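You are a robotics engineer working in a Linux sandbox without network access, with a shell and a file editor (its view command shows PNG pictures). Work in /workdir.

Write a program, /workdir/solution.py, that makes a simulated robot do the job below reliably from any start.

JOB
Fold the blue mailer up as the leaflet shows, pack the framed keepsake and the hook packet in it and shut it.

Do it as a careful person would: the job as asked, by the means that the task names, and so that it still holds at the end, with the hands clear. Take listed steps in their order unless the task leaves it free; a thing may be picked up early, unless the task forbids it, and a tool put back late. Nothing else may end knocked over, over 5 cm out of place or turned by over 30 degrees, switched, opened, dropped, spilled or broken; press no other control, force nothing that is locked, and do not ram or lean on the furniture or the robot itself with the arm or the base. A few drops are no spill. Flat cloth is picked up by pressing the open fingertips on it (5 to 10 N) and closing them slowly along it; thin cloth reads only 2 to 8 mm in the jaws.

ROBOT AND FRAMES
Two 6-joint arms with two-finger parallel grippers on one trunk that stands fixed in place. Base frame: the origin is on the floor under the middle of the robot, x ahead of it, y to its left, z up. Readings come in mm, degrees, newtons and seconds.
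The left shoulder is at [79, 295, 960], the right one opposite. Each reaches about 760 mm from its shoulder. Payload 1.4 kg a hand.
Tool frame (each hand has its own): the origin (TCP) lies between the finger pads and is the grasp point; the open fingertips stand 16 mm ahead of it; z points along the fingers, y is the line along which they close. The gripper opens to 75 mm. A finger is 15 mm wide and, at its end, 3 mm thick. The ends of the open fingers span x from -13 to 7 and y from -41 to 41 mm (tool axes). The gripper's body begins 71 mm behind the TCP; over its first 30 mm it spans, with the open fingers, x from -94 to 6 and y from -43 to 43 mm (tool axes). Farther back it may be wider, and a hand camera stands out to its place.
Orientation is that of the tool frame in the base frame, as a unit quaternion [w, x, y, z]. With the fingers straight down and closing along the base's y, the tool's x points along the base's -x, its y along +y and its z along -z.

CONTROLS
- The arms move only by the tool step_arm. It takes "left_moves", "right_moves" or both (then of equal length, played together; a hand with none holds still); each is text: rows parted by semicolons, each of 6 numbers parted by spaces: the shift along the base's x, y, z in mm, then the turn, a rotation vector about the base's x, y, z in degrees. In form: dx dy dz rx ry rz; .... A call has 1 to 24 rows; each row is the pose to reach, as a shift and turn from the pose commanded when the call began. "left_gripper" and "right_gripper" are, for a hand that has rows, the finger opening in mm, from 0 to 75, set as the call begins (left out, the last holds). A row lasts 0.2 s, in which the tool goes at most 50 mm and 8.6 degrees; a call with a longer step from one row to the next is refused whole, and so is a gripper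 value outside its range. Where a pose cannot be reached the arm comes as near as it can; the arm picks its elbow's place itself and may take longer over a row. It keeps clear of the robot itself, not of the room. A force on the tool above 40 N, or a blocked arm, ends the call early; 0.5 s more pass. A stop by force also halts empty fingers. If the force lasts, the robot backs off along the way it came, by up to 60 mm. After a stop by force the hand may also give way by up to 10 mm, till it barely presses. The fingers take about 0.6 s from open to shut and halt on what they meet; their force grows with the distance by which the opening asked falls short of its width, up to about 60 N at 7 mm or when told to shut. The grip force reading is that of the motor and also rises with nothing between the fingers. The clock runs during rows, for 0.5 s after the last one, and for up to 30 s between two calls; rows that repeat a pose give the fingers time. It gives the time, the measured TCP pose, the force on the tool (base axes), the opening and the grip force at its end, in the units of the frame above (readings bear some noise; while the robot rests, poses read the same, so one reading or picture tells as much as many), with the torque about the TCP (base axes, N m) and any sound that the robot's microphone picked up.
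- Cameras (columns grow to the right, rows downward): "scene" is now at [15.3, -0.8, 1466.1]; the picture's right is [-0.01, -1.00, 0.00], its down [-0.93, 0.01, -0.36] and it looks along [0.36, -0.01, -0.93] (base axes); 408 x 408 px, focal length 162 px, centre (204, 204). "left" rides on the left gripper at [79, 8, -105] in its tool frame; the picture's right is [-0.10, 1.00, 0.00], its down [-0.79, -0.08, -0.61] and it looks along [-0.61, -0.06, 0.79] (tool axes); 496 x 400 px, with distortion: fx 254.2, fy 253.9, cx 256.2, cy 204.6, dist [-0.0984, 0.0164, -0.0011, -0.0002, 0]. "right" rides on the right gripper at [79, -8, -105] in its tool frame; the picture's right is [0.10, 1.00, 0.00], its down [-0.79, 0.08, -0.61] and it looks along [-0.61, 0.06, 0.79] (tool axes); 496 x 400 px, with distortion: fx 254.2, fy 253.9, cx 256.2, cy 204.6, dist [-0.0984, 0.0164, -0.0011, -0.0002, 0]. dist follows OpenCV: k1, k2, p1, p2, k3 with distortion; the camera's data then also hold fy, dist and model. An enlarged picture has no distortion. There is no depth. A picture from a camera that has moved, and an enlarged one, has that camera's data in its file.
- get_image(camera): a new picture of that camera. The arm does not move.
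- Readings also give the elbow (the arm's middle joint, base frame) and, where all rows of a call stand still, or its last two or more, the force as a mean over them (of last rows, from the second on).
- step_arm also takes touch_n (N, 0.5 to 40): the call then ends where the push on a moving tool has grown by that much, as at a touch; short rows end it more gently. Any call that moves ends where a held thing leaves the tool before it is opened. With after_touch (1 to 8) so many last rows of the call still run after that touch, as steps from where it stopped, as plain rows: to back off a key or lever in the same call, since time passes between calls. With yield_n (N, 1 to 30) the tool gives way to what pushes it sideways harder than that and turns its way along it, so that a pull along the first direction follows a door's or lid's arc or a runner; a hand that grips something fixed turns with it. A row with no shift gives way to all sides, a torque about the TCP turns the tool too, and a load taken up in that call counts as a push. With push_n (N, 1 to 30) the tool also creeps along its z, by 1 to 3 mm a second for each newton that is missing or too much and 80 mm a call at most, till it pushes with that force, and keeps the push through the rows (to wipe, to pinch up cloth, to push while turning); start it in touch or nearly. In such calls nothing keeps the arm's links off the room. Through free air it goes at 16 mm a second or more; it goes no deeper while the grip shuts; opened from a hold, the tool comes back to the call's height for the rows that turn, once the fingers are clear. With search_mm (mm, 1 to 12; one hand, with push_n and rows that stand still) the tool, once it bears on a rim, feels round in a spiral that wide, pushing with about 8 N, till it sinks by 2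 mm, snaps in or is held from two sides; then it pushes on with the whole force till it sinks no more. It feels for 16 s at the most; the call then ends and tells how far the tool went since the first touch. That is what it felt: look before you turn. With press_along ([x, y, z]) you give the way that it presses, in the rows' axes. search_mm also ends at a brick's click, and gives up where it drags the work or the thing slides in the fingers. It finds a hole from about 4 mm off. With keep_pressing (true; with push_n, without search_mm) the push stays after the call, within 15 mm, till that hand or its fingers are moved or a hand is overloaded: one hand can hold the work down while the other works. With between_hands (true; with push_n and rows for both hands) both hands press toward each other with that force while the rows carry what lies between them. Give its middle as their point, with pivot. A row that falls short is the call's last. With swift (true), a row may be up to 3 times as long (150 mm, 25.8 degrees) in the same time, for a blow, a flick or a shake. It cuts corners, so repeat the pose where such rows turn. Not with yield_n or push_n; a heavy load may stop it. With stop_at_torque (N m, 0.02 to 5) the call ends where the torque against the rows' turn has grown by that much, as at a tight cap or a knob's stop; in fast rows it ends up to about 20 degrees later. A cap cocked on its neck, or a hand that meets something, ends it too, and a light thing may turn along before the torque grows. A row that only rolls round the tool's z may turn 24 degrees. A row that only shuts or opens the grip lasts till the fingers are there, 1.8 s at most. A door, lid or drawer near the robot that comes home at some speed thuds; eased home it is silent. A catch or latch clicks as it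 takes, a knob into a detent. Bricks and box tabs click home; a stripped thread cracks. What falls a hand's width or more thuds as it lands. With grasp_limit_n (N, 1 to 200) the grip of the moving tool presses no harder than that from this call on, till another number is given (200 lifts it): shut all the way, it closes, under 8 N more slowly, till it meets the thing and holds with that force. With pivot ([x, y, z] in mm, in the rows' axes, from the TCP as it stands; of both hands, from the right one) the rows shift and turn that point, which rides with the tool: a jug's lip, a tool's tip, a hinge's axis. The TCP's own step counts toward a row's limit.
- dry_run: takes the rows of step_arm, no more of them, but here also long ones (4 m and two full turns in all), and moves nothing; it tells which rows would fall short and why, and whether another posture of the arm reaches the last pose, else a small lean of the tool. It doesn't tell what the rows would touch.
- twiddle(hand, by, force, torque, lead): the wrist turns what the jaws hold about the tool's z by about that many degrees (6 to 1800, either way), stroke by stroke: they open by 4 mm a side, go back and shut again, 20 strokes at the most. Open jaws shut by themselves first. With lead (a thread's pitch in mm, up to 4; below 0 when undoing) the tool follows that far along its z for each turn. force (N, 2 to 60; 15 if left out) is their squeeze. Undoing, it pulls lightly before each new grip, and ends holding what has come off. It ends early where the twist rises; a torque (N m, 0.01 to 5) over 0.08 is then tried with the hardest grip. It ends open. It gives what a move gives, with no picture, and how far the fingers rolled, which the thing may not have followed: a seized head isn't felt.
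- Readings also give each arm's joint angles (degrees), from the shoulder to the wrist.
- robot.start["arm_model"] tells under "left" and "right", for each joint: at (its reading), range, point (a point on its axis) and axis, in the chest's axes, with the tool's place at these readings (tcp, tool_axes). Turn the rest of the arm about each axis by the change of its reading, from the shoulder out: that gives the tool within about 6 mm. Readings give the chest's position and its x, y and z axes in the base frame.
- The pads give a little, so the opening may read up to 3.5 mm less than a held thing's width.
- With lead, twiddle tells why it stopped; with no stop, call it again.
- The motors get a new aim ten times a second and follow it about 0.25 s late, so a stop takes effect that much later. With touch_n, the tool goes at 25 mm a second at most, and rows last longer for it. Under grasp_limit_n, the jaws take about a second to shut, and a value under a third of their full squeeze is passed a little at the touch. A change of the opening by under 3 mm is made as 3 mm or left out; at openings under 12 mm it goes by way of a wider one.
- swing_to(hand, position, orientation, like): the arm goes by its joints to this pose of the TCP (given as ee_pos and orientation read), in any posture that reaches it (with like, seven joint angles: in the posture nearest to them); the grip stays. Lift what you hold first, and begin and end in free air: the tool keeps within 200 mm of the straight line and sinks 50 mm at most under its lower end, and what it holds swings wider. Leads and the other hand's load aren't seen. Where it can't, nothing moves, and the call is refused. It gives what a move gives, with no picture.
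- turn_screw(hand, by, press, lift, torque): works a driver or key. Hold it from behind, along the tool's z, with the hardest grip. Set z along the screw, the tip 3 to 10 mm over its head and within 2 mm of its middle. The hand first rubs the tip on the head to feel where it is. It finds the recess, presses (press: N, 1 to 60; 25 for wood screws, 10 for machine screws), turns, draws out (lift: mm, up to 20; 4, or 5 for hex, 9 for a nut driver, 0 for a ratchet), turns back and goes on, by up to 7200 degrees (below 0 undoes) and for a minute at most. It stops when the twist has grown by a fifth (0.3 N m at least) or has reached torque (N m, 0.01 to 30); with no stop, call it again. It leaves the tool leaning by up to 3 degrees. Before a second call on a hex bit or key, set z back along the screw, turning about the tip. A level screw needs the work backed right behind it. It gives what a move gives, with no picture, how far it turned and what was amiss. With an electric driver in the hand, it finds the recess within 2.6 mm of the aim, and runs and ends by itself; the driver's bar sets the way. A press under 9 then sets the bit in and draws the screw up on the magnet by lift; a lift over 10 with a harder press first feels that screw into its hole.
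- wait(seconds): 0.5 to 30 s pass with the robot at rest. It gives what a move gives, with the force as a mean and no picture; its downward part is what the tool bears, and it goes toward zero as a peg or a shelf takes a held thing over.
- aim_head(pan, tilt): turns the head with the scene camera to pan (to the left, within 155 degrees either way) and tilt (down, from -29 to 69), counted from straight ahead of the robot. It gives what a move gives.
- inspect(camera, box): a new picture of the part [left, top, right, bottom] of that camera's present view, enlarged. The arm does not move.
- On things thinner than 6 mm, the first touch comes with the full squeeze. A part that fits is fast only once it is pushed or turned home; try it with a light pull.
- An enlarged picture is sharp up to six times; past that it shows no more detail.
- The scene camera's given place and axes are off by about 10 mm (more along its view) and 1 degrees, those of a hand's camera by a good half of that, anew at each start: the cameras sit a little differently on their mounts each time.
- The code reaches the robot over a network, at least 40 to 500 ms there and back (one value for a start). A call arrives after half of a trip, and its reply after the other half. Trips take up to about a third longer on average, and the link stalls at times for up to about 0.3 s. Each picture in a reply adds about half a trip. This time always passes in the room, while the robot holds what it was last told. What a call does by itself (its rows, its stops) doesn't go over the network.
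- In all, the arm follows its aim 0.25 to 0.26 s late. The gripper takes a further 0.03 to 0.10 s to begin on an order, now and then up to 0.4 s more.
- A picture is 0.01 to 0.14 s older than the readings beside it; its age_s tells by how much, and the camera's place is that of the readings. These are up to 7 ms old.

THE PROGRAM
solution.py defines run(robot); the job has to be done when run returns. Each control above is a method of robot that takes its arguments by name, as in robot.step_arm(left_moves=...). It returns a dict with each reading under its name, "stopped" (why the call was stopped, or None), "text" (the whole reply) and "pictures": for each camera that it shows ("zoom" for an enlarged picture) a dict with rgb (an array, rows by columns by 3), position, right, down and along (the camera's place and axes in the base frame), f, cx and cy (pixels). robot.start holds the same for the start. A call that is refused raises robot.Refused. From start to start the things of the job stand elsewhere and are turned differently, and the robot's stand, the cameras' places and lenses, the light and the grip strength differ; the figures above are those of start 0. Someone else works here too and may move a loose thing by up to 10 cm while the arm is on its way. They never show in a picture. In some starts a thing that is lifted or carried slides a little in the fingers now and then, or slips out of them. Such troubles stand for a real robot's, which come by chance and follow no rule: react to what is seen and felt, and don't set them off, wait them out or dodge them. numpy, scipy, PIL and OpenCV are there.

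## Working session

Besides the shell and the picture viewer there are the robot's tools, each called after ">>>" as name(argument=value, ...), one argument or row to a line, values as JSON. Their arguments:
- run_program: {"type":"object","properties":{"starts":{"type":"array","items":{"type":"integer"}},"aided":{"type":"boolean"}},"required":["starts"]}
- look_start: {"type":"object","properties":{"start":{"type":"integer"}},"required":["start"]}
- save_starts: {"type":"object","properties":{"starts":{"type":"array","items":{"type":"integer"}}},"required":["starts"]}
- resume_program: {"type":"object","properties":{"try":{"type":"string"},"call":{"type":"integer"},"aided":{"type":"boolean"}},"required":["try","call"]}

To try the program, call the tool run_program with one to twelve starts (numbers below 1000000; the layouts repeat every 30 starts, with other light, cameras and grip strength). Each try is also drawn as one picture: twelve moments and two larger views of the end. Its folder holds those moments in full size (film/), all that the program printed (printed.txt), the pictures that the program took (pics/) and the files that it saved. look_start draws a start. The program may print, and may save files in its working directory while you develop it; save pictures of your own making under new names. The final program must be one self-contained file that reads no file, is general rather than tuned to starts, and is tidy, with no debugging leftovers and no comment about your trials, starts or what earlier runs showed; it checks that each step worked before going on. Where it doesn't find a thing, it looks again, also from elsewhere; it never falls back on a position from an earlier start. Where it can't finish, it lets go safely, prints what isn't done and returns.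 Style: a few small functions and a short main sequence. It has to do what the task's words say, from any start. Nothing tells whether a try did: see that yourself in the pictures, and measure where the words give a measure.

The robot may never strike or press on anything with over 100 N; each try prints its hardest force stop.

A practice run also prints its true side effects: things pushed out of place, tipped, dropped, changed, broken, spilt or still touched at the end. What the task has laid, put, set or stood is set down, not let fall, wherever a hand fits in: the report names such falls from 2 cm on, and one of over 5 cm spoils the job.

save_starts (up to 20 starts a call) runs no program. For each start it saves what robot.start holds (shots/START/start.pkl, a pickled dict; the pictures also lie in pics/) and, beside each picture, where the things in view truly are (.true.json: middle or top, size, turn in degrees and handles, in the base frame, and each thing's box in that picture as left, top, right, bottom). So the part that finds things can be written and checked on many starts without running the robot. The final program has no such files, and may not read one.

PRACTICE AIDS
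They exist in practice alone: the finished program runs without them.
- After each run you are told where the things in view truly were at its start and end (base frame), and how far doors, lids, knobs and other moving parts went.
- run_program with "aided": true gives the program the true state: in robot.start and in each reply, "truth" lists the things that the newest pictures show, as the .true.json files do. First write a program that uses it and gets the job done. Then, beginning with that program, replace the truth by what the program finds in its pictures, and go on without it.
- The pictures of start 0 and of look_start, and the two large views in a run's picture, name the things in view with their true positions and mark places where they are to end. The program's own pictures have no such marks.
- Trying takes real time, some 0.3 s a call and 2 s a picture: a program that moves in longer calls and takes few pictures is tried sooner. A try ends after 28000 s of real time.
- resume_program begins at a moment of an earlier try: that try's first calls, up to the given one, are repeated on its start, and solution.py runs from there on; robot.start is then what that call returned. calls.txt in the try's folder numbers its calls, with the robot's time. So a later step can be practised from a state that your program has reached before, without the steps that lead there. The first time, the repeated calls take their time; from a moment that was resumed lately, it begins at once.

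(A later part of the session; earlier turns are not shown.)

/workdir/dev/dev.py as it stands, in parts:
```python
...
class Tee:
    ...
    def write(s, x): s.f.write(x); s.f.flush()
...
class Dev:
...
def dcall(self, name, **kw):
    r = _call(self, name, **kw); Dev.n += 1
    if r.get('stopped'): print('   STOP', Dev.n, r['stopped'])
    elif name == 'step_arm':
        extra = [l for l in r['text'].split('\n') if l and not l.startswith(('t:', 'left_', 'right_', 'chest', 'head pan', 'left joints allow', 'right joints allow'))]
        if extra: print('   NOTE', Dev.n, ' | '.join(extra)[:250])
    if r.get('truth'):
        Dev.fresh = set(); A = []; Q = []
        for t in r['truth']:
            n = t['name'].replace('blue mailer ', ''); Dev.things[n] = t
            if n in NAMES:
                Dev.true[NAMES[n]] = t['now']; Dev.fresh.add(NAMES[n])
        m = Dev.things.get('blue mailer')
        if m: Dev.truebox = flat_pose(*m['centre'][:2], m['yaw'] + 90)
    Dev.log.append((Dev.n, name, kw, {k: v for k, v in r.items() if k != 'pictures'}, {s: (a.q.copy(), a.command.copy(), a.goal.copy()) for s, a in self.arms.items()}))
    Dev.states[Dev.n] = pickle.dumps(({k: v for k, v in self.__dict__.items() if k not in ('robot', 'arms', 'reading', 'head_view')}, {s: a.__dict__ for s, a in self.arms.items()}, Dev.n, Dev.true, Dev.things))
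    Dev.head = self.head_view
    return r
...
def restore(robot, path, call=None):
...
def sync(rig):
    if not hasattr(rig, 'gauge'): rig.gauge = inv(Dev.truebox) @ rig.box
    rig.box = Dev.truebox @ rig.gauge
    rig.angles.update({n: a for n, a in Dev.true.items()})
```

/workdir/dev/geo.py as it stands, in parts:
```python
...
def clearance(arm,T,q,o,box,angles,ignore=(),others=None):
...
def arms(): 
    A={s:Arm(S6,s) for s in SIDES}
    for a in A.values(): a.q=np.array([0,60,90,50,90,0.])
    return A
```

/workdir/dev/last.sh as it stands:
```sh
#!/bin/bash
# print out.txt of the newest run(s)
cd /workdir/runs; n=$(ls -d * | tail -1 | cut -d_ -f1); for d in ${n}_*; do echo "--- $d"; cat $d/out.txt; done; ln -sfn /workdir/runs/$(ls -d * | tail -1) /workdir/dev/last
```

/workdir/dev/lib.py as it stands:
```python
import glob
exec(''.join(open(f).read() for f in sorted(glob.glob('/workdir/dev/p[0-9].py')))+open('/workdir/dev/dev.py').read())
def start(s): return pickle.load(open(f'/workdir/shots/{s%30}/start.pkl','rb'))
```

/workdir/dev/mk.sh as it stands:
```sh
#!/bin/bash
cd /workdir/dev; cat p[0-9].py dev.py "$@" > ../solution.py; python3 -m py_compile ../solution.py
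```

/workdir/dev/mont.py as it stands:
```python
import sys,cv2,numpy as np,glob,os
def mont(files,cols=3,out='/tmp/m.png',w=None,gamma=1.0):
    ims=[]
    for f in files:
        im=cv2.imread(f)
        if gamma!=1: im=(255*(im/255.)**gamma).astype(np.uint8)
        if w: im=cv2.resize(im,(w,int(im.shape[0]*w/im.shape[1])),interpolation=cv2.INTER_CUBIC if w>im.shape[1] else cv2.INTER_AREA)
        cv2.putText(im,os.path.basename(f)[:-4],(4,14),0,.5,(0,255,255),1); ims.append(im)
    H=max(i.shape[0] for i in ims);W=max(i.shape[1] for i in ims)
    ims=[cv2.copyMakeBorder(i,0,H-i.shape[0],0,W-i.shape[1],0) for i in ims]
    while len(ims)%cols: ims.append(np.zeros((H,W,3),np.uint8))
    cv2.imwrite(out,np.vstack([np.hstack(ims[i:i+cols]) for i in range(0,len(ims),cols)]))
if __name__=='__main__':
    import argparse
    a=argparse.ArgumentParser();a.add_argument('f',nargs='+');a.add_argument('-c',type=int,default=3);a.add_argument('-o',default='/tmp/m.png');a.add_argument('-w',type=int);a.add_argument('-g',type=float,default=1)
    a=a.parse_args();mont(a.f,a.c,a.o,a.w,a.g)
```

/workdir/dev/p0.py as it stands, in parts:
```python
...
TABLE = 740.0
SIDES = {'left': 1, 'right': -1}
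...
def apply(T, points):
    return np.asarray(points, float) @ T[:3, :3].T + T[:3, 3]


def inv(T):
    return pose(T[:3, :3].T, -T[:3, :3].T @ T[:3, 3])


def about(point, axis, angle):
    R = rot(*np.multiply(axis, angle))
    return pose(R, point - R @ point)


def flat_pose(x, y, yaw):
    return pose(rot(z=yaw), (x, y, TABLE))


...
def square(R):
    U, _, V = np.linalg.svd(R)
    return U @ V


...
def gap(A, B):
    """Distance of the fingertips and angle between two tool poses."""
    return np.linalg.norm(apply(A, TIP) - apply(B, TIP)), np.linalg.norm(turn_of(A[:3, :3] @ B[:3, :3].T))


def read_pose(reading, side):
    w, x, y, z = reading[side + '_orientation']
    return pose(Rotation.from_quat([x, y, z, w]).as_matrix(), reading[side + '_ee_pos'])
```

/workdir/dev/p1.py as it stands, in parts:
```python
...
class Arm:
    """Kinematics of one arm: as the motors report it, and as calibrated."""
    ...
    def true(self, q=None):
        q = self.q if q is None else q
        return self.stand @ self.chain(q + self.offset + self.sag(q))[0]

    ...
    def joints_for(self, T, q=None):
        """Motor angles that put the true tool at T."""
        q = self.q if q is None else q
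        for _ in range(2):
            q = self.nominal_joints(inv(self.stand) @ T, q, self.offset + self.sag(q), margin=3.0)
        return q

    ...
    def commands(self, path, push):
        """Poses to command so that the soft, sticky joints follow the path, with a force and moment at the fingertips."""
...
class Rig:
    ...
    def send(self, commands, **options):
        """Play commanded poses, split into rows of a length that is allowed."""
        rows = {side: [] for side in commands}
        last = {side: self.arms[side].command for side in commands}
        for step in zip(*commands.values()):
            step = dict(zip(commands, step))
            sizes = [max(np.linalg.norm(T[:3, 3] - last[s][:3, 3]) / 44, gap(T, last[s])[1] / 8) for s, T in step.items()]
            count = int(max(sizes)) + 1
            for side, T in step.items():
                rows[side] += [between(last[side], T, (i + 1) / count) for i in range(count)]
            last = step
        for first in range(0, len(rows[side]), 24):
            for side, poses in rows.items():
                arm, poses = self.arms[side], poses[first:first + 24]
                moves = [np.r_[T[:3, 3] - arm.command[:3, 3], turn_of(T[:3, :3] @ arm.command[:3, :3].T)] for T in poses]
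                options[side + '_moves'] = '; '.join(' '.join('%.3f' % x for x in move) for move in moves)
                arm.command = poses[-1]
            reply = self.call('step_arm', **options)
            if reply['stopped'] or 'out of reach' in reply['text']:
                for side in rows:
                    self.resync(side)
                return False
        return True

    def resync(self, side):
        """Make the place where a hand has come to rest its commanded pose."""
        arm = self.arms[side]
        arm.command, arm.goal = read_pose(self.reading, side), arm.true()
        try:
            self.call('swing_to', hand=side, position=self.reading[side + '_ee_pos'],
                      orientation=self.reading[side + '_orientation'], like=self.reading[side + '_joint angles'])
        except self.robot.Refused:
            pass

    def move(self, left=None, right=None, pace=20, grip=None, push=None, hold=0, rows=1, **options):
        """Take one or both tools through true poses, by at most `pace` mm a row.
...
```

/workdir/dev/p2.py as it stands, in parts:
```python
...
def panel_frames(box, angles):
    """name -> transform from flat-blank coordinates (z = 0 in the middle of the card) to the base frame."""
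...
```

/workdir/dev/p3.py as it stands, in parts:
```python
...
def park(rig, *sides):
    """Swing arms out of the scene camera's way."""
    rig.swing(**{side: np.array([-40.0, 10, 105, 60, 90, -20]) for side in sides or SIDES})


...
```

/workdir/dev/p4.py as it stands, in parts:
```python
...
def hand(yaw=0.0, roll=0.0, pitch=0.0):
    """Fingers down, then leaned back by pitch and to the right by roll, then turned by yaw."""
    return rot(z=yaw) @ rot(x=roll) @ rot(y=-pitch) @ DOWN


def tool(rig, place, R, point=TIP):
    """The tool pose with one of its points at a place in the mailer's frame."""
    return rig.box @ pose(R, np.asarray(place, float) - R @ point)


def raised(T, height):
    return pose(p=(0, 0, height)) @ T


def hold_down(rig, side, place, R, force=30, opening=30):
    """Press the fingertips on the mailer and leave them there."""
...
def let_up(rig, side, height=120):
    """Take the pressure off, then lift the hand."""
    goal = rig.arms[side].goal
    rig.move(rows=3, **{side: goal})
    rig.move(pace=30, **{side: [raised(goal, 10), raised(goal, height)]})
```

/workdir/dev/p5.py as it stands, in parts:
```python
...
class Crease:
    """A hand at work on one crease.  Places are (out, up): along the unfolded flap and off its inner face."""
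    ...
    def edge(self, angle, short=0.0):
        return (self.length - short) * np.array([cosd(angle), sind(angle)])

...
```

>>> resume_program(
  try="024_start6",
  call=130,
  aided=true,
)

```text
start 6: the program ran to its end; ended at 356 s after 51 calls; force stops 1, the hardest at 82 N; side effects: none; picture: runs/025_start6/film.png
truly, at the start (base frame, mm): blue mailer middle [372.0, 51.0, 741.0], turned -91.0 degrees; framed keepsake middle [372.0, -333.0, 754.0], turned 138.0 degrees; blue mailer inside top [376.0, 51.0, 743.0], turned -91.0 degrees; hook packet middle [447.0, -260.0, 754.0], turned 129.0 degrees; goods board middle [404.0, -302.0, 743.0], turned 134.0 degrees; blue mailer right inner wall middle [369.0, -150.0, 741.0], turned to 0.0 degrees (shut 90.0, open 0.0); blue mailer front wall middle [280.0, 52.0, 741.0], turned to 0.0 degrees (shut 90.0, open 0.0); blue mailer right wall top middle [370.0, -117.0, 741.0], turned to 0.0 degrees (shut 90.0, open 0.0); blue mailer left front ear middle [283.0, 179.0, 741.0], turned to -0.0 degrees (shut 90.0, open 0.0); blue mailer right outer wall middle [370.0, -83.0, 741.0], turned to 0.0 degrees (shut 90.0, open 0.0); blue mailer right front ear middle [280.0, -75.0, 741.0], turned to -0.0 degrees (shut 90.0, open 0.0); blue mailer left outer wall middle [373.0, 185.0, 741.0], turned to 0.0 degrees (shut 90.0, open 0.0); blue mailer right back ear middle [461.0, -78.0, 741.0], turned to 0.0 degrees (shut 90.0, open 0.0); blue mailer left wall top middle [374.0, 219.0, 741.0], turned to 0.0 degrees (shut 90.0, open 0.0); blue mailer back wall middle [464.0, 50.0, 741.0], turned to -0.0 degrees (shut 90.0, open 0.0); blue mailer left inner wall middle [374.0, 252.0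, 741.0], turned to 0.0 degrees (shut 90.0, open 0.0)
truly, at the end (base frame, mm): blue mailer middle [384.0, 64.0, 741.0], turned -89.0 degrees; framed keepsake middle [372.0, -333.0, 754.0], turned 138.0 degrees; blue mailer inside top [388.0, 64.0, 743.0], turned -89.0 degrees; hook packet middle [447.0, -260.0, 754.0], turned 129.0 degrees; blue mailer left inner wall middle [380.0, 265.0, 743.0], turned to 1.1 degrees (shut 90.0, open 0.0); goods board middle [405.0, -302.0, 743.0], turned 134.0 degrees; blue mailer left lid wing middle [478.0, 180.0, 858.0], turned to 0.3 degrees (shut 90.0, open 0.0); blue mailer left wall top middle [380.0, 232.0, 742.0], turned to 1.0 degrees (shut 90.0, open 0.0); blue mailer left front ear middle [314.0, 190.0, 770.0], turned to -0.7 degrees (shut 90.0, open 0.0); blue mailer left back ear middle [453.0, 193.0, 769.0], turned to -4.7 degrees (shut 90.0, open 0.0); blue mailer left outer wall middle [381.0, 198.0, 742.0], turned to 0.2 degrees (shut 90.0, open 0.0); blue mailer tuck flap middle [505.0, 66.0, 940.0], turned to -1.4 degrees (shut 90.0, open 0.0); blue mailer lid middle [480.0, 66.0, 857.0], turned to 0.4 degrees (shut 90.0, open 0.0); blue mailer right inner wall middle [388.0, -137.0, 742.0], turned to -0.0 degrees (shut 90.0, open 0.0); blue mailer front wall middle [317.0, 63.0, 771.0], turned to 80.2 degrees (shut 90.0, open 0.0); blue mailer back wall middle [454.0, 65.0, 771.0], turned to 73.1 degrees (shut 90.0, open 0.0)
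truly, parts that move: blue mailer right inner wall turns from 90 (shut) to 0 (open) degrees: 0 at the start, 0 to 0 on the way, -0 at the end; blue mailer front wall turns from 90 (shut) to 0 (open) degrees: 0 at the start, 0 to 89.9 on the way, 80.2 at the end; blue mailer right wall top turns from 90 (shut) to 0 (open) degrees: 0 at the start, 0 to 0 on the way, -0 at the end; blue mailer left front ear turns from 90 (shut) to 0 (open) degrees: -0 at the start, -1.1 to -0 on the way, -0.7 at the end; blue mailer right outer wall turns from 90 (shut) to 0 (open) degrees: 0 at the start, 0 to 2.1 on the way, 0 at the end; blue mailer right front ear turns from 90 (shut) to 0 (open) degrees: -0 at the start, -1.1 to 129.4 on the way, 68 at the end; blue mailer left outer wall turns from 90 (shut) to 0 (open) degrees: 0 at the start, 0 to 2.3 on the way, 0.2 at the end; blue mailer right back ear turns from 90 (shut) to 0 (open) degrees: 0 at the start, -18.6 to 26.3 on the way, -3.9 at the end
```

```bash
cd /workdir/dev && ./last.sh && python3 mont.py last/s0.png last/s1.png -c 2 -w 450 -g 0.8
```

```text
--- 025_start6
   STOP 136 stopped in row 20 (right hand): the force on the tool passed its limit at 82 N (the readings are from after the stop); the commanded pose is now the measured one
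#137 . | F=82 B=74 lbe=-6 rbe=-4 | r [  73.6 -149.8   48.7] e[-1.2 -0.8 -0.7] F[-1  0  0] o0
   NOTE 138 stops so far: 1, the hardest at 82 N
#138 . | d(2 0 1) F=82 B=51 lbe=-6 rbe=-6 | r [  95.8 -141.4   38.1] e[ 8.6 -9.9  7.2] F[-4 -7  5] o0
   NOTE 139 stops so far: 1, the hardest at 82 N
#139 . | d(2 0 2) F=82 B=62 lbe=-5 rbe=-4 | r [  37.9 -126.4   34.2] e[-2.5  3.4 -1.6] F[ 4  1 -4] o0
   NOTE 140 stops so far: 1, the hardest at 82 N
#140 . | d(2 0 2) F=82 B=62 lbe=-5 rbe=-4 | r [  28.2 -103.3   37.9] e[1.2 3.7 0.7] F[ 3  1 -4] o0
   NOTE 141 stops so far: 1, the hardest at 82 N
#141 . | d(2 0 2) F=82 B=62 lbe=-5 rbe=-4 | r [ 30.7 -78.2  37.8] e[-0.7  2.7  1.1] F[-3 -4  2] o0
#142 held | d(2 0 2) F=82 B=62 lbe=-5 rbe=-4 | r [ 31.  -79.1  37.4] e[-0.4  1.8  0.7] F[-3 -3  2] o0
   NOTE 143 stops so far: 1, the hardest at 82 N
#143 . | d(2 0 2) F=82 B=62 lbe=-5 rbe=-4 | r [  35.1 -128.3   34. ] e[-2.8 -0.8 -2. ] F[-2 -1  4] o0
   NOTE 144 stops so far: 1, the hardest at 82 N
#144 . | d(2 0 2) F=82 B=62 lbe=-5 rbe=-4? | r [   1.  -171.4  168.2] e[2.7 3.9 6.9] F[-1  2 -2] o0
   NOTE 145 stops so far: 1, the hardest at 82 N
#145 . | d(2 0 2) F=82 B=62 lbe=-5 rbe=-4? | r [-104.  -136.2   40.4] e[-6.9 -3.  -2. ] F[ 2 -1  1] o0
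   NOTE 146 right hand out of reach, approached as far as the arm can: row 1 (row 1: the arm would meet the robot's body; short by 10.0 mm and 1.0 degrees) | stops so far: 1, the hardest at 82 N
#147 . | d(2 0 2) F=82 B=62 lbe=-5 rbe=-4? | r [ -98.1 -131.9   42.9] e[ 0.2 -0.1  0.1] F[1 0 0] o0
   NOTE 148 stops so far: 1, the hardest at 82 N
#148 . | d(3 0 2) F=90 B=62 lbe=-5 rfe=26 rbe=-4 | r [ -51.6 -134.6   30.3] e[-10.   -4.8  -6.2] F[-5 -3  3] o0
   NOTE 149 stops so far: 1, the hardest at 82 N
#149 . | d(4 1 2) F=88 B=62 lbe=-5 rfe=64 rbe=-4 | r [ -33.7 -114.4   32.4] e[-5.4 -7.4 -6. ] F[-4 -5  1] o0
   NOTE 150 stops so far: 1, the hardest at 82 N
#150 . | d(4 1 2) F=85 B=62 lbe=-5 rfe=129 rbe=-4 | r [-35.  -89.8  33.3] e[-2.3 -8.9 -4.5] F[-4 -6  2] o0
#151 held | d(4 1 2) F=84 B=62 lbe=-5 rfe=129 rbe=-4 | r [-34.9 -89.5  33.3] e[-2.2 -8.6 -4.5] F[-3 -5  2] o0
   NOTE 152 stops so far: 1, the hardest at 82 N
#152 . | d(4 1 2) F=80 B=62 lbe=-5 rfe=76 rbe=-4 | r [ -39.4 -124.4   37.6] e[-0.3  3.1  0.8] F[ 3  4 -3] o0
   NOTE 153 stops so far: 1, the hardest at 82 N
#153 . | d(4 1 2) F=80 B=62 lbe=-5 rfe=76 rbe=-4? | r [ -60.  -160.3  177.7] e[2.4 4.  2.1] F[-1  1 -2] o0
   NOTE 154 stops so far: 1, the hardest at 82 N
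   NOTE 155 stops so far: 1, the hardest at 82 N
#155 done | d(5 -1 2) F=80 B=62 lbe=-5 rfe=76 rbe=-4
   NOTE 156 stops so far: 1, the hardest at 82 N
   NOTE 158 stops so far: 1, the hardest at 82 N
   NOTE 160 stops so far: 1, the hardest at 82 N
   NOTE 161 stops so far: 1, the hardest at 82 N
   NOTE 162 stops so far: 1, the hardest at 82 N
#162 . | d(5 -1 2) F=80 B=68 lbe=-5 lw=2 rfe=70 rbe=-4 | l [167.9  89.8 100.8] e[ 84.6 -51.3  59.1] F[-2  0  2] o0
   NOTE 163 stops so far: 1, the hardest at 82 N
#163 . | d(5 -1 2) F=80 B=69 lbe=-5 lw=2 rfe=70 rbe=-4 | l [170.9  82.2  90.2] e[ 83.8 -49.3  59.3] F[-3  1  3] o0
   NOTE 164 stops so far: 1, the hardest at 82 N
#164 . | d(5 -1 2) F=80 B=90 lbe=-5 lw=2 rfe=70 rbe=-4 | l [128.9  79.6  88. ] e[ 88.5 -50.2  52.2] F[ 5  0 -3] o0
   NOTE 165 stops so far: 1, the hardest at 82 N
#165 . | d(5 -1 2) F=80 B=95 lbe=-5 lw=3 rfe=70 rbe=-4 | l [124.8  63.4  95.9] e[ 97.7 -43.6  58.7] F[ 8  2 -4] o0
   NOTE 166 stops so far: 1, the hardest at 82 N
#166 . | d(5 0 3) F=80 B=96 T=-2 lbe=-5 lw=4 rfe=70 rbe=-4 | l [129.   37.7  99.5] e[ 97.6 -43.3  62.8] F[-2  4  2] o0
#167 held | d(5 0 3) F=80 B=96 T=-2 lbe=-5 lw=4 rfe=70 rbe=-4 | l [129.2  37.4  99.7] e[ 97.7 -43.6  62.9] F[-2  5  2] o0
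   NOTE 168 stops so far: 1, the hardest at 82 N
#168 . | d(3 1 4) F=80 B=90 T=-2 lbe=-5 rfe=69 rbe=-4 | l [128.1  80.4  96.3] e[ 90.2 -47.1  60.2] F[-5  0  3] o0
   NOTE 169 stops so far: 1, the hardest at 82 N
#169 . | d(3 1 4) F=80 B=84 lbe=-5? lw=2 rfe=69 rbe=-4 | l [ 90.5 128.2 221.1] e[ 92.2 -47.1  59.9] F[ 1 -1 -2] o0
   NOTE 170 stops so far: 1, the hardest at 82 N
#170 . | d(3 1 4) F=80 B=84 lbe=-5 lw=2 rfe=69 rbe=-4 | l [-12.   82.4 100.2] e[ 85.1 -50.8  57.8] F[-1  1  3] o0
   NOTE 171 stops so far: 1, the hardest at 82 N
#171 . | d(3 1 4) F=80 B=84 lbe=-5 lw=2 rfe=69 rbe=-4 | l [-8.5 76.8 86.7] e[ 84.7 -50.3  57.5] F[0 2 4] o0
   NOTE 172 stops so far: 1, the hardest at 82 N
#172 . | d(3 1 4) F=80 B=79 lbe=-5 rfe=69 rbe=-4 | l [44.6 78.2 96.1] e[ 86.2 -51.6  59.6] F[-5  1  1] o0
   NOTE 173 stops so far: 1, the hardest at 82 N
#173 . | d(3 1 4) F=80 B=73 lbe=-5 rfe=69 rbe=-4 | l [57.9 56.2 95. ] e[ 86.3 -50.8  56.7] F[-5  1  3] o0
   NOTE 174 stops so far: 1, the hardest at 82 N
#174 . | d(3 1 4) F=80 B=73 lbe=-5 rfe=69 rbe=-4 | l [56.2 29.2 97.6] e[ 88.9 -51.7  59.8] F[ 1  1 -1] o0
#175 held | d(3 1 4) F=80 B=73 lbe=-5 rfe=69 rbe=-4 | l [56.7 29.4 97.5] e[ 89.3 -51.5  59.8] F[2 1 0] o0
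   NOTE 176 stops so far: 1, the hardest at 82 N
#176 . | d(3 1 4) F=80 B=73 lbe=-5 rfe=69 rbe=-4 | l [49.7 75.2 92.7] e[ 88.8 -52.3  55.8] F[ 6 -1 -2] o0
   NOTE 177 stops so far: 1, the hardest at 82 N
#177 . | d(3 1 4) F=80 B=73 lbe=-5? rfe=69 rbe=-4 | l [ 31.3 114.2 233.3] e[ 93.7 -50.   57.7] F[ 0 -2 -3] o0
   NOTE 178 stops so far: 1, the hardest at 82 N
   NOTE 179 stops so far: 1, the hardest at 82 N
#179 done | d(4 3 4) F=80 B=73 lbe=-5? rfe=68 rbe=-4
   NOTE 180 stops so far: 1, the hardest at 82 N
181
real 113 s
```

View /tmp/m.png

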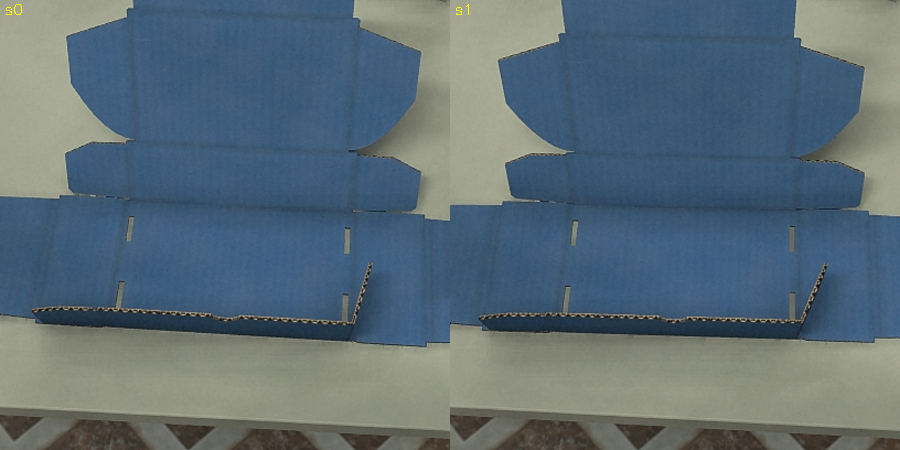

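```bash
cd /workdir/dev && python3 - <<'EOF'
s=open('p1.py').read()
s=s.replace("""                for side in rows:
                    self.resync(side)""","""                for side in SIDES if reply['stopped'] else rows:
                    self.resync(side)""")
s=s.replace("arm.command, arm.goal = read_pose(self.reading, side), arm.true()\n","arm.command, arm.goal, arm.push = read_pose(self.reading, side), arm.true(), np.zeros(6)\n")
open('p1.py','w').write(s)
s=open('dev.py').read()
s=s.replace("'left joints allow', 'right joints allow')","'left joints allow', 'right joints allow', 'stops so far')")
open('dev.py','w').write(s)
EOF
cat >> geo.py <<'EOF'
from scipy.spatial import cKDTree
class Dry(Rig):
    """runs step functions without a robot; prints the worst clearances and misses of each move"""
    def __init__(s, box, angles, ignore=(), limit=12):
        s.arms=arms(); s.box=flat_pose(*box); s.angles=dict(angles); s.ignore=ignore; s.limit=limit; s.tag=''; s.n=0; s.cloud={}
        for side,a in s.arms.items(): a.q=np.array([-40.0,10,105,60,90,-20]); a.goal=a.command=a.true(); a.opening=75
        s.reading={'t':0}
    def call(s,name,**kw): return {}
    def settle(s,*a,**k): pass
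    def send(s,commands,**o):
        s.n+=1
        for side in commands:
            if side+'_gripper' in o: s.arms[side].opening=o[side+'_gripper']
        worst={}; miss=(0,0)
        for i in range(len(next(iter(commands.values())))):
            for side in commands:
                a=s.arms[side]; path=a.dry_path
                if i>=len(path): continue
                T=path[i]; a.q=a.joints_for(T); A=a.true(); miss=np.maximum(miss,gap(A,T))
                c,parts=clearance(a,A,a.q,a.opening,s.box,s.angles,s.ignore,{'other':v for k,v in s.cloud.items() if k!=side})
                P=s.cloud[side]=np.vstack(list(parts.values()))
                for k,Q in parts.items():
                    if k!='fore': c.append((np.hypot(np.maximum(Q[:,0]-152,0),np.maximum(np.abs(Q[:,2]-885)-15,0)).min()-15,k,'plate'))
                    low=Q[apply(inv(s.box),Q)[:,1]<-250]
                    if len(low): c.append((low[:,2].min()-TABLE-23,k,'goods'))
                for x,k,m in c:
                    if m=='other': x-=25
                    key=side[0]+'.'+k+'-'+m; worst[key]=min(worst.get(key,99),x)
        bad=sorted((x,k) for k,x in worst.items() if x<s.limit and not k.endswith('tip-table'))
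        if bad or miss[0]>2 or miss[1]>4:
            fr=sys._getframe()
            while fr.f_code.co_name in ('send','move','dmove','swing'): fr=fr.f_back
            print('  %s:%d'%(fr.f_code.co_name,s.n),'miss %.0fmm %.0fdeg'%tuple(miss) if miss[0]>2 or miss[1]>4 else '',', '.join('%s %.0f'%(k,x) for x,k in bad[:5]),' '.join(str(np.round(s.arms[h].q).astype(int)) for h in commands if miss[1]>4))
        return True
    def swing(s,pace=7,**targets):
        for side,q in targets.items():
            a=s.arms[side]; a.dry_path=[a.true(a.q+(q-a.q)*t) for t in np.linspace(0,1,12)]; a.goal=a.true(q)
        s.send({side:s.arms[side].dry_path for side in targets})
        for side,q in targets.items(): s.arms[side].q=q
def _cmds(self,path,push): self.dry_path=list(path); return list(path)
Arm.commands=_cmds
def show(*a,**k): pass
def snap(*a,**k): pass
CORNERS=((395,40,0),(435,180,0),(395,180,0),(435,40,0))
EOF
cat > p6.py <<'EOF'

# ---------------------------------------------------------------- folding

OTHER = {'left': 'right', 'right': 'left'}


def hold_floor(rig, side):
    s = SIDES[side]
    hold_down(rig, side, (-12, 35 * s), hand(0, -s * 22, 20), 22, 0)


def push_ear(rig, side, wall, peak):
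    """Sweep an ear round with the shut fingers, far enough past square that it stays square."""
    s, t, name = SIDES[side], 1 if wall == 'back' else -1, f'{side} {wall} ear'
    stages, rolls, pitches = {'front': ([-35, 45, 140], [25, 25, 25], [5, 10, 12]),
                              'back': ([-25, 45, 90, 140], [45, 40, 30, 25], [5, 22, 30, 34])}[wall]

    def at(angle, outward=0, up=0):
        place = apply(panel_frames(np.eye(4), {**rig.angles, name: angle})[name], (t * 93, s * 138, -7))
        R = hand(0, -s * np.interp(angle, stages, rolls), np.interp(angle, stages, pitches))
        return tool(rig, place + (0, s * outward, up), R)

    first = min(rig.angles.get(name, 0), 60) + stages[0]
    rig.move(grip={side: 0}, pace=40, **{side: at(first, 60, 70)})
    rig.move(**{side: [at(first, 40, 5), at(first)]})
    rig.move(pace=10, **{side: [at(a) for a in np.linspace(first, peak, 9)[1:]]})
    rig.call('wait', seconds=8); show(rig, 'held', side)
    rig.move(**{side: [at(a) for a in (115, 85, 55)] + [at(55, 30, 70)]})
EOF
cat > /tmp/t4.py <<'EOF'
exec(open('/workdir/dev/geo.py').read())
for b in CORNERS[:2]:
  rig=Dry(b,{'front':82,'back':84}); print(b)
  for side in ('right','left'):
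    o=OTHER[side]; rig.ignore=('floor',); hold_floor(rig,o)
    for wall in ('back','front'):
        E=f'{side} {wall} ear'; print(' ',E); rig.ignore=(); 
        _m=rig.move; cnt=[0]
        def mv(*a,**k):
            cnt[0]+=1
            if cnt[0]==3: rig.ignore=(E,); rig.angles[E]=90
            if cnt[0]==4: rig.angles[E]=85
            return _m(*a,**k)
        rig.move=mv; push_ear(rig,side,wall,146); del rig.move
    rig.ignore=('floor',); let_up(rig,o)
  park(rig)
EOF
time python3 /tmp/t4.py
```

```text
(395, 40, 0)
  right back ear
  mv:5  r.tip-rbe 9, r.finger-rbe 10 
  mv:6  r.body-rw 6, r.finger-rw 10, r.body-L 11 
  mv:7  r.body-rw 5, r.finger-rw 10 
  right front ear
  mv:9  r.tip-rfe -6, r.finger-rfe 5 
  hold_down:14  r.body-rfe 12 
  hold_down:15  r.body-rfe 2, r.finger-rfe 12 
  hold_down:16  r.body-rfe 2, r.finger-rfe 12 
  left back ear
  mv:17  l.tip-lw -6, l.finger-lw -3, l.body-T 10 
  mv:18  l.tip-lbe 9, l.finger-lbe 10 
  mv:19  l.body-lw 6, l.finger-lw 10, l.body-L 11 
  mv:20  l.body-lw 5, l.finger-lw 10 
  left front ear
  mv:22  l.tip-lfe -6, l.finger-lfe 5 
  let_up:25  r.body-rfe 2, r.finger-rfe 12 
  let_up:26  r.body-rfe 10 
(435, 180, 0)
  right back ear
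  mv:5  r.tip-rbe 9, r.finger-rbe 10 
  mv:6  r.body-rw 6, r.finger-rw 10, r.body-L 11 
  mv:7  r.body-rw 5, r.finger-rw 10 
  right front ear
  mv:9  r.tip-rfe -6, r.finger-rfe 5 
  hold_down:14  r.body-rfe 12 
  hold_down:15  r.body-rfe 2, r.finger-rfe 12 
  hold_down:16  r.body-rfe 2, r.finger-rfe 12 
  left back ear
  mv:17 miss 0mm 6deg l.tip-lw -6, l.finger-lw -3, l.body-T 10 [-23  70  31  85  46 -22]
  mv:18 miss 0mm 4deg l.tip-lbe 9, l.finger-lbe 10 [-16  74  41  73  45 -18]
  mv:19  l.body-lw 6, l.finger-lw 10, l.body-L 11 
  mv:20  l.body-lw 5, l.finger-lw 10 
  left front ear
  mv:22  l.tip-lfe -6, l.finger-lfe 5 
  let_up:25  r.body-rfe 2, r.finger-rfe 12 
  let_up:26  r.body-rfe 10 
real	0m15.260s
user	0m15.012s
sys	0m0.170s
```

```bash
cd /workdir/dev && cat > p6.py <<'EOF'

# ---------------------------------------------------------------- folding

OTHER = {'left': 'right', 'right': 'left'}


def aside(rig, side):
    """A tool pose well clear of the mailer, beside it."""
    s = SIDES[side]
    return tool(rig, (-10, 240 * s, 170), hand(0, -s * 25, 15))


def hold_floor(rig, side):
    s = SIDES[side]
    hold_down(rig, side, (-10, 32 * s), hand(0, -s * 10, 22), 22, 0)


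def push_ear(rig, side, wall, peak):
    """Sweep an ear round with the shut fingers, far enough past square that it stays square."""
    s, t, name = SIDES[side], 1 if wall == 'back' else -1, f'{side} {wall} ear'
    stages, rolls, pitches = {'front': ([0, 45, 140], [25, 25, 25], [5, 10, 12]),
                              'back': ([0, 45, 90, 140], [45, 40, 30, 25], [5, 24, 33, 37])}[wall]

    def at(angle, behind=7, outward=0, up=0):
        place = apply(panel_frames(np.eye(4), {**rig.angles, name: angle})[name], (t * 93, s * 138, -behind))
        R = hand(0, -s * np.interp(angle, stages, rolls), np.interp(angle, stages, pitches))
        return tool(rig, place + (0, s * outward, up), R)

    first, room = min(rig.angles.get(name, 0), 70), {'front': 42, 'back': 26}[wall]
    rig.move(grip={side: 0}, pace=40, **{side: [aside(rig, side), at(first, room, 60, 70)]})
    rig.move(**{side: [at(first, room, 40, 5), at(first, room)]})
    rig.move(pace=10, **{side: [at(a) for a in np.linspace(first, peak, 9)]})
    rig.call('wait', seconds=8); show(rig, 'held', side)
    rig.move(**{side: [at(a) for a in (115, 85, 60)] + [at(60, 15, 40, 70)]})
EOF
cat > /tmp/t4.py <<'EOF'
exec(open('/workdir/dev/geo.py').read())
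for b in CORNERS[:2]:
  rig=Dry(b,{'front':82,'back':84},limit=10); print(b)
  for side in ('right','left'):
    o=OTHER[side]; rig.ignore=('floor',); hold_floor(rig,o)
    for wall in ('back','front'):
        E=f'{side} {wall} ear'; print(' ',E); rig.ignore=(); 
        _m=rig.move; cnt=[0]
        def mv(*a,**k):
            cnt[0]+=1
            if cnt[0]==3: rig.ignore=(E,); rig.angles[E]=90
            if cnt[0]==4: rig.angles[E]=85
            return _m(*a,**k)
        rig.move=mv; push_ear(rig,side,wall,146); del rig.move
    rig.ignore=('floor',); let_up(rig,o); rig.move(**{o:aside(rig,o)})
  park(rig)
EOF
time python3 /tmp/t4.py
```

```text
(395, 40, 0)
  right back ear
  mv:7  r.body-rw 10 
  right front ear
  mv:9  r.cam-plate 4, r.tip-rfe 9, r.finger-rfe 10 
  left back ear
  mv:21  l.body-lw 10 
  left front ear
  mv:23  l.cam-plate 4, l.tip-lfe 9, l.finger-lfe 10 
(435, 180, 0)
  right back ear
  mv:7  r.body-rw 10 
  right front ear
  mv:9  r.tip-rfe 9, r.finger-rfe 10 
  left back ear
  mv:18 miss 0mm 7deg  [-23  71  29  85  46 -21]
  mv:19 miss 0mm 5deg  [-17  77  35  77  45 -19]
  mv:21  l.body-lw 10 
  left front ear
  mv:23  l.tip-lfe 9, l.finger-lfe 10 
real	0m17.405s
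user	0m17.370s
sys	0m0.097s
```

```bash
cd /workdir/dev && cat >> p6.py <<'EOF'


def grab_front(rig):
    """Pinch the standing front wall with the left hand."""
    crease = Crease(rig, 'left', 'front', 38, 60, flip=True)
    angle = rig.angles['front']
    grasp = crease.tool(crease.edge(angle, 22), angle - 90, 15)
    crease.move([aside(rig, 'left'), raised(grasp, 90), raised(grasp, 32)], 36, pace=40, grasp_limit_n=200)
    rig.settle('left', within=2)
    crease.move(grasp, pace=12)
    crease.move(grasp, 0, hold=3)
    return inv(rig.box) @ grasp


def let_go_front(rig):
    rig.move(grip={'left': 30}, hold=2)
    rig.move(left=[raised(rig.arms['left'].goal, 90), aside(rig, 'left')], pace=30)


def rolled(rig, edge, angle):
    """The mailer's pose when it is tipped sideways about the line v = edge."""
    return rig.box @ about(np.array([0, edge, 0.0]), (-np.sign(edge), 0, 0), angle)
EOF
cat > e19.py <<'EOF'
def main(robot):
    rig=restore(robot,'024_start6',130); sync(rig)
    rig.angles={'front':82,'back':84}
    for side in ('right','left'):
        o=OTHER[side]; Dev.trace=()
        hold_floor(rig,o); Dev.trace=(side,)
        for wall in ('back','front'): push_ear(rig,side,wall,146)
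        Dev.trace=(); let_up(rig,o); rig.move(pace=40,**{o:aside(rig,o)}); show(rig,'done')
    park(rig); snap(rig,'s0'); sync(rig); print('checkpoint',Dev.n); Dev.trace=('left',)
    g=grab_front(rig)
    for e in (-103,103):
        rig.move(left=[rolled(rig,e,a)@g for a in (15,30,45)],push={'left':(0,0,-2)})
        rig.call('wait',seconds=5); show(rig,'held','left'); snap(rig,'s1' if e<0 else 's2')
        rig.move(left=[rolled(rig,e,a)@g for a in (30,15,0)])
    let_go_front(rig); snap(rig,'s3'); print(Dev.n)
EOF
./mk.sh e19.py
```

```text
(no output)
```

>>> resume_program(
  try="024_start6",
  call=130,
  aided=true,
)

```text
start 6: the program ran to its end; ended at 394 s after 56 calls; force stops 0; side effects: none; picture: runs/026_start6/film.png
truly, at the start (base frame, mm): blue mailer middle [372.0, 51.0, 741.0], turned -91.0 degrees; framed keepsake middle [372.0, -333.0, 754.0], turned 138.0 degrees; blue mailer inside top [376.0, 51.0, 743.0], turned -91.0 degrees; hook packet middle [447.0, -260.0, 754.0], turned 129.0 degrees; goods board middle [404.0, -302.0, 743.0], turned 134.0 degrees; blue mailer right inner wall middle [369.0, -150.0, 741.0], turned to 0.0 degrees (shut 90.0, open 0.0); blue mailer front wall middle [280.0, 52.0, 741.0], turned to 0.0 degrees (shut 90.0, open 0.0); blue mailer right wall top middle [370.0, -117.0, 741.0], turned to 0.0 degrees (shut 90.0, open 0.0); blue mailer left front ear middle [283.0, 179.0, 741.0], turned to -0.0 degrees (shut 90.0, open 0.0); blue mailer right outer wall middle [370.0, -83.0, 741.0], turned to 0.0 degrees (shut 90.0, open 0.0); blue mailer right front ear middle [280.0, -75.0, 741.0], turned to -0.0 degrees (shut 90.0, open 0.0); blue mailer left outer wall middle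 [373.0, 185.0, 741.0], turned to 0.0 degrees (shut 90.0, open 0.0); blue mailer right back ear middle [461.0, -78.0, 741.0], turned to 0.0 degrees (shut 90.0, open 0.0); blue mailer left wall top middle [374.0, 219.0, 741.0], turned to 0.0 degrees (shut 90.0, open 0.0); blue mailer back wall middle [464.0, 50.0, 741.0], turned to -0.0 degrees (shut 90.0, open 0.0); blue mailer left inner wall middle [374.0, 252.0, 741.0], turned to 0.0 degrees (shut 90.0, open 0.0)
truly, at the end (base frame, mm): blue mailer middle [398.0, 60.0, 741.0], turned -94.0 degrees; framed keepsake middle [372.0, -333.0, 754.0], turned 138.0 degrees; blue mailer inside top [402.0, 60.0, 743.0], turned -94.0 degrees; hook packet middle [447.0, -260.0, 754.0], turned 129.0 degrees; blue mailer left inner wall middle [412.0, 253.0, 780.0], turned to 1.1 degrees (shut 90.0, open 0.0); blue mailer left wall top middle [410.0, 223.0, 766.0], turned to 1.0 degrees (shut 90.0, open 0.0); blue mailer left lid wing middle [498.0, 167.0, 860.0], turned to 19.0 degrees (shut 90.0, open 0.0); blue mailer left outer wall middle [407.0, 192.0, 753.0], turned to 22.2 degrees (shut 90.0, open 0.0); blue mailer left front ear middle [360.0, 165.0, 778.0], turned to 87.1 degrees (shut 90.0, open 0.0); blue mailer left back ear middle [452.0, 168.0, 777.0], turned to 66.8 degrees (shut 90.0, open 0.0); blue mailer lid middle [496.0, 54.0, 857.0], turned to 0.4 degrees (shut 90.0, open 0.0); blue mailer tuck flap middle [522.0, 52.0, 939.0], turned to -0.0 degrees (shut 90.0, open 0.0); blue mailer front wall middle [327.0, 66.0, 770.0], turned to 70.4 degrees (shut 90.0, open 0.0); goods board middle [405.0, -302.0, 743.0], turned 134.0 degrees; blue mailer back wall middle [469.0, 55.0, 771.0], turned to 72.0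 degrees (shut 90.0, open 0.0); blue mailer right lid wing middle [489.0, -61.0, 858.0], turned to -0.1 degrees (shut 90.0, open 0.0)
truly, parts that move: blue mailer right inner wall turns from 90 (shut) to 0 (open) degrees: 0 at the start, 0 to 0 on the way, -0 at the end; blue mailer front wall turns from 90 (shut) to 0 (open) degrees: 0 at the start, 0 to 84.8 on the way, 70.4 at the end; blue mailer right wall top turns from 90 (shut) to 0 (open) degrees: 0 at the start, 0 to 0 on the way, 0 at the end; blue mailer left front ear turns from 90 (shut) to 0 (open) degrees: -0 at the start, -0.7 to 149.7 on the way, 87.1 at the end; blue mailer right outer wall turns from 90 (shut) to 0 (open) degrees: 0 at the start, 0 to 43.7 on the way, 21.5 at the end; blue mailer right front ear turns from 90 (shut) to 0 (open) degrees: -0 at the start, -1.1 to 92 on the way, 51.8 at the end; blue mailer left outer wall turns from 90 (shut) to 0 (open) degrees: 0 at the start, 0 to 44.8 on the way, 22.2 at the end; blue mailer right back ear turns from 90 (shut) to 0 (open) degrees: 0 at the start, -1.7 to 117.7 on the way, 68.5 at the end
```

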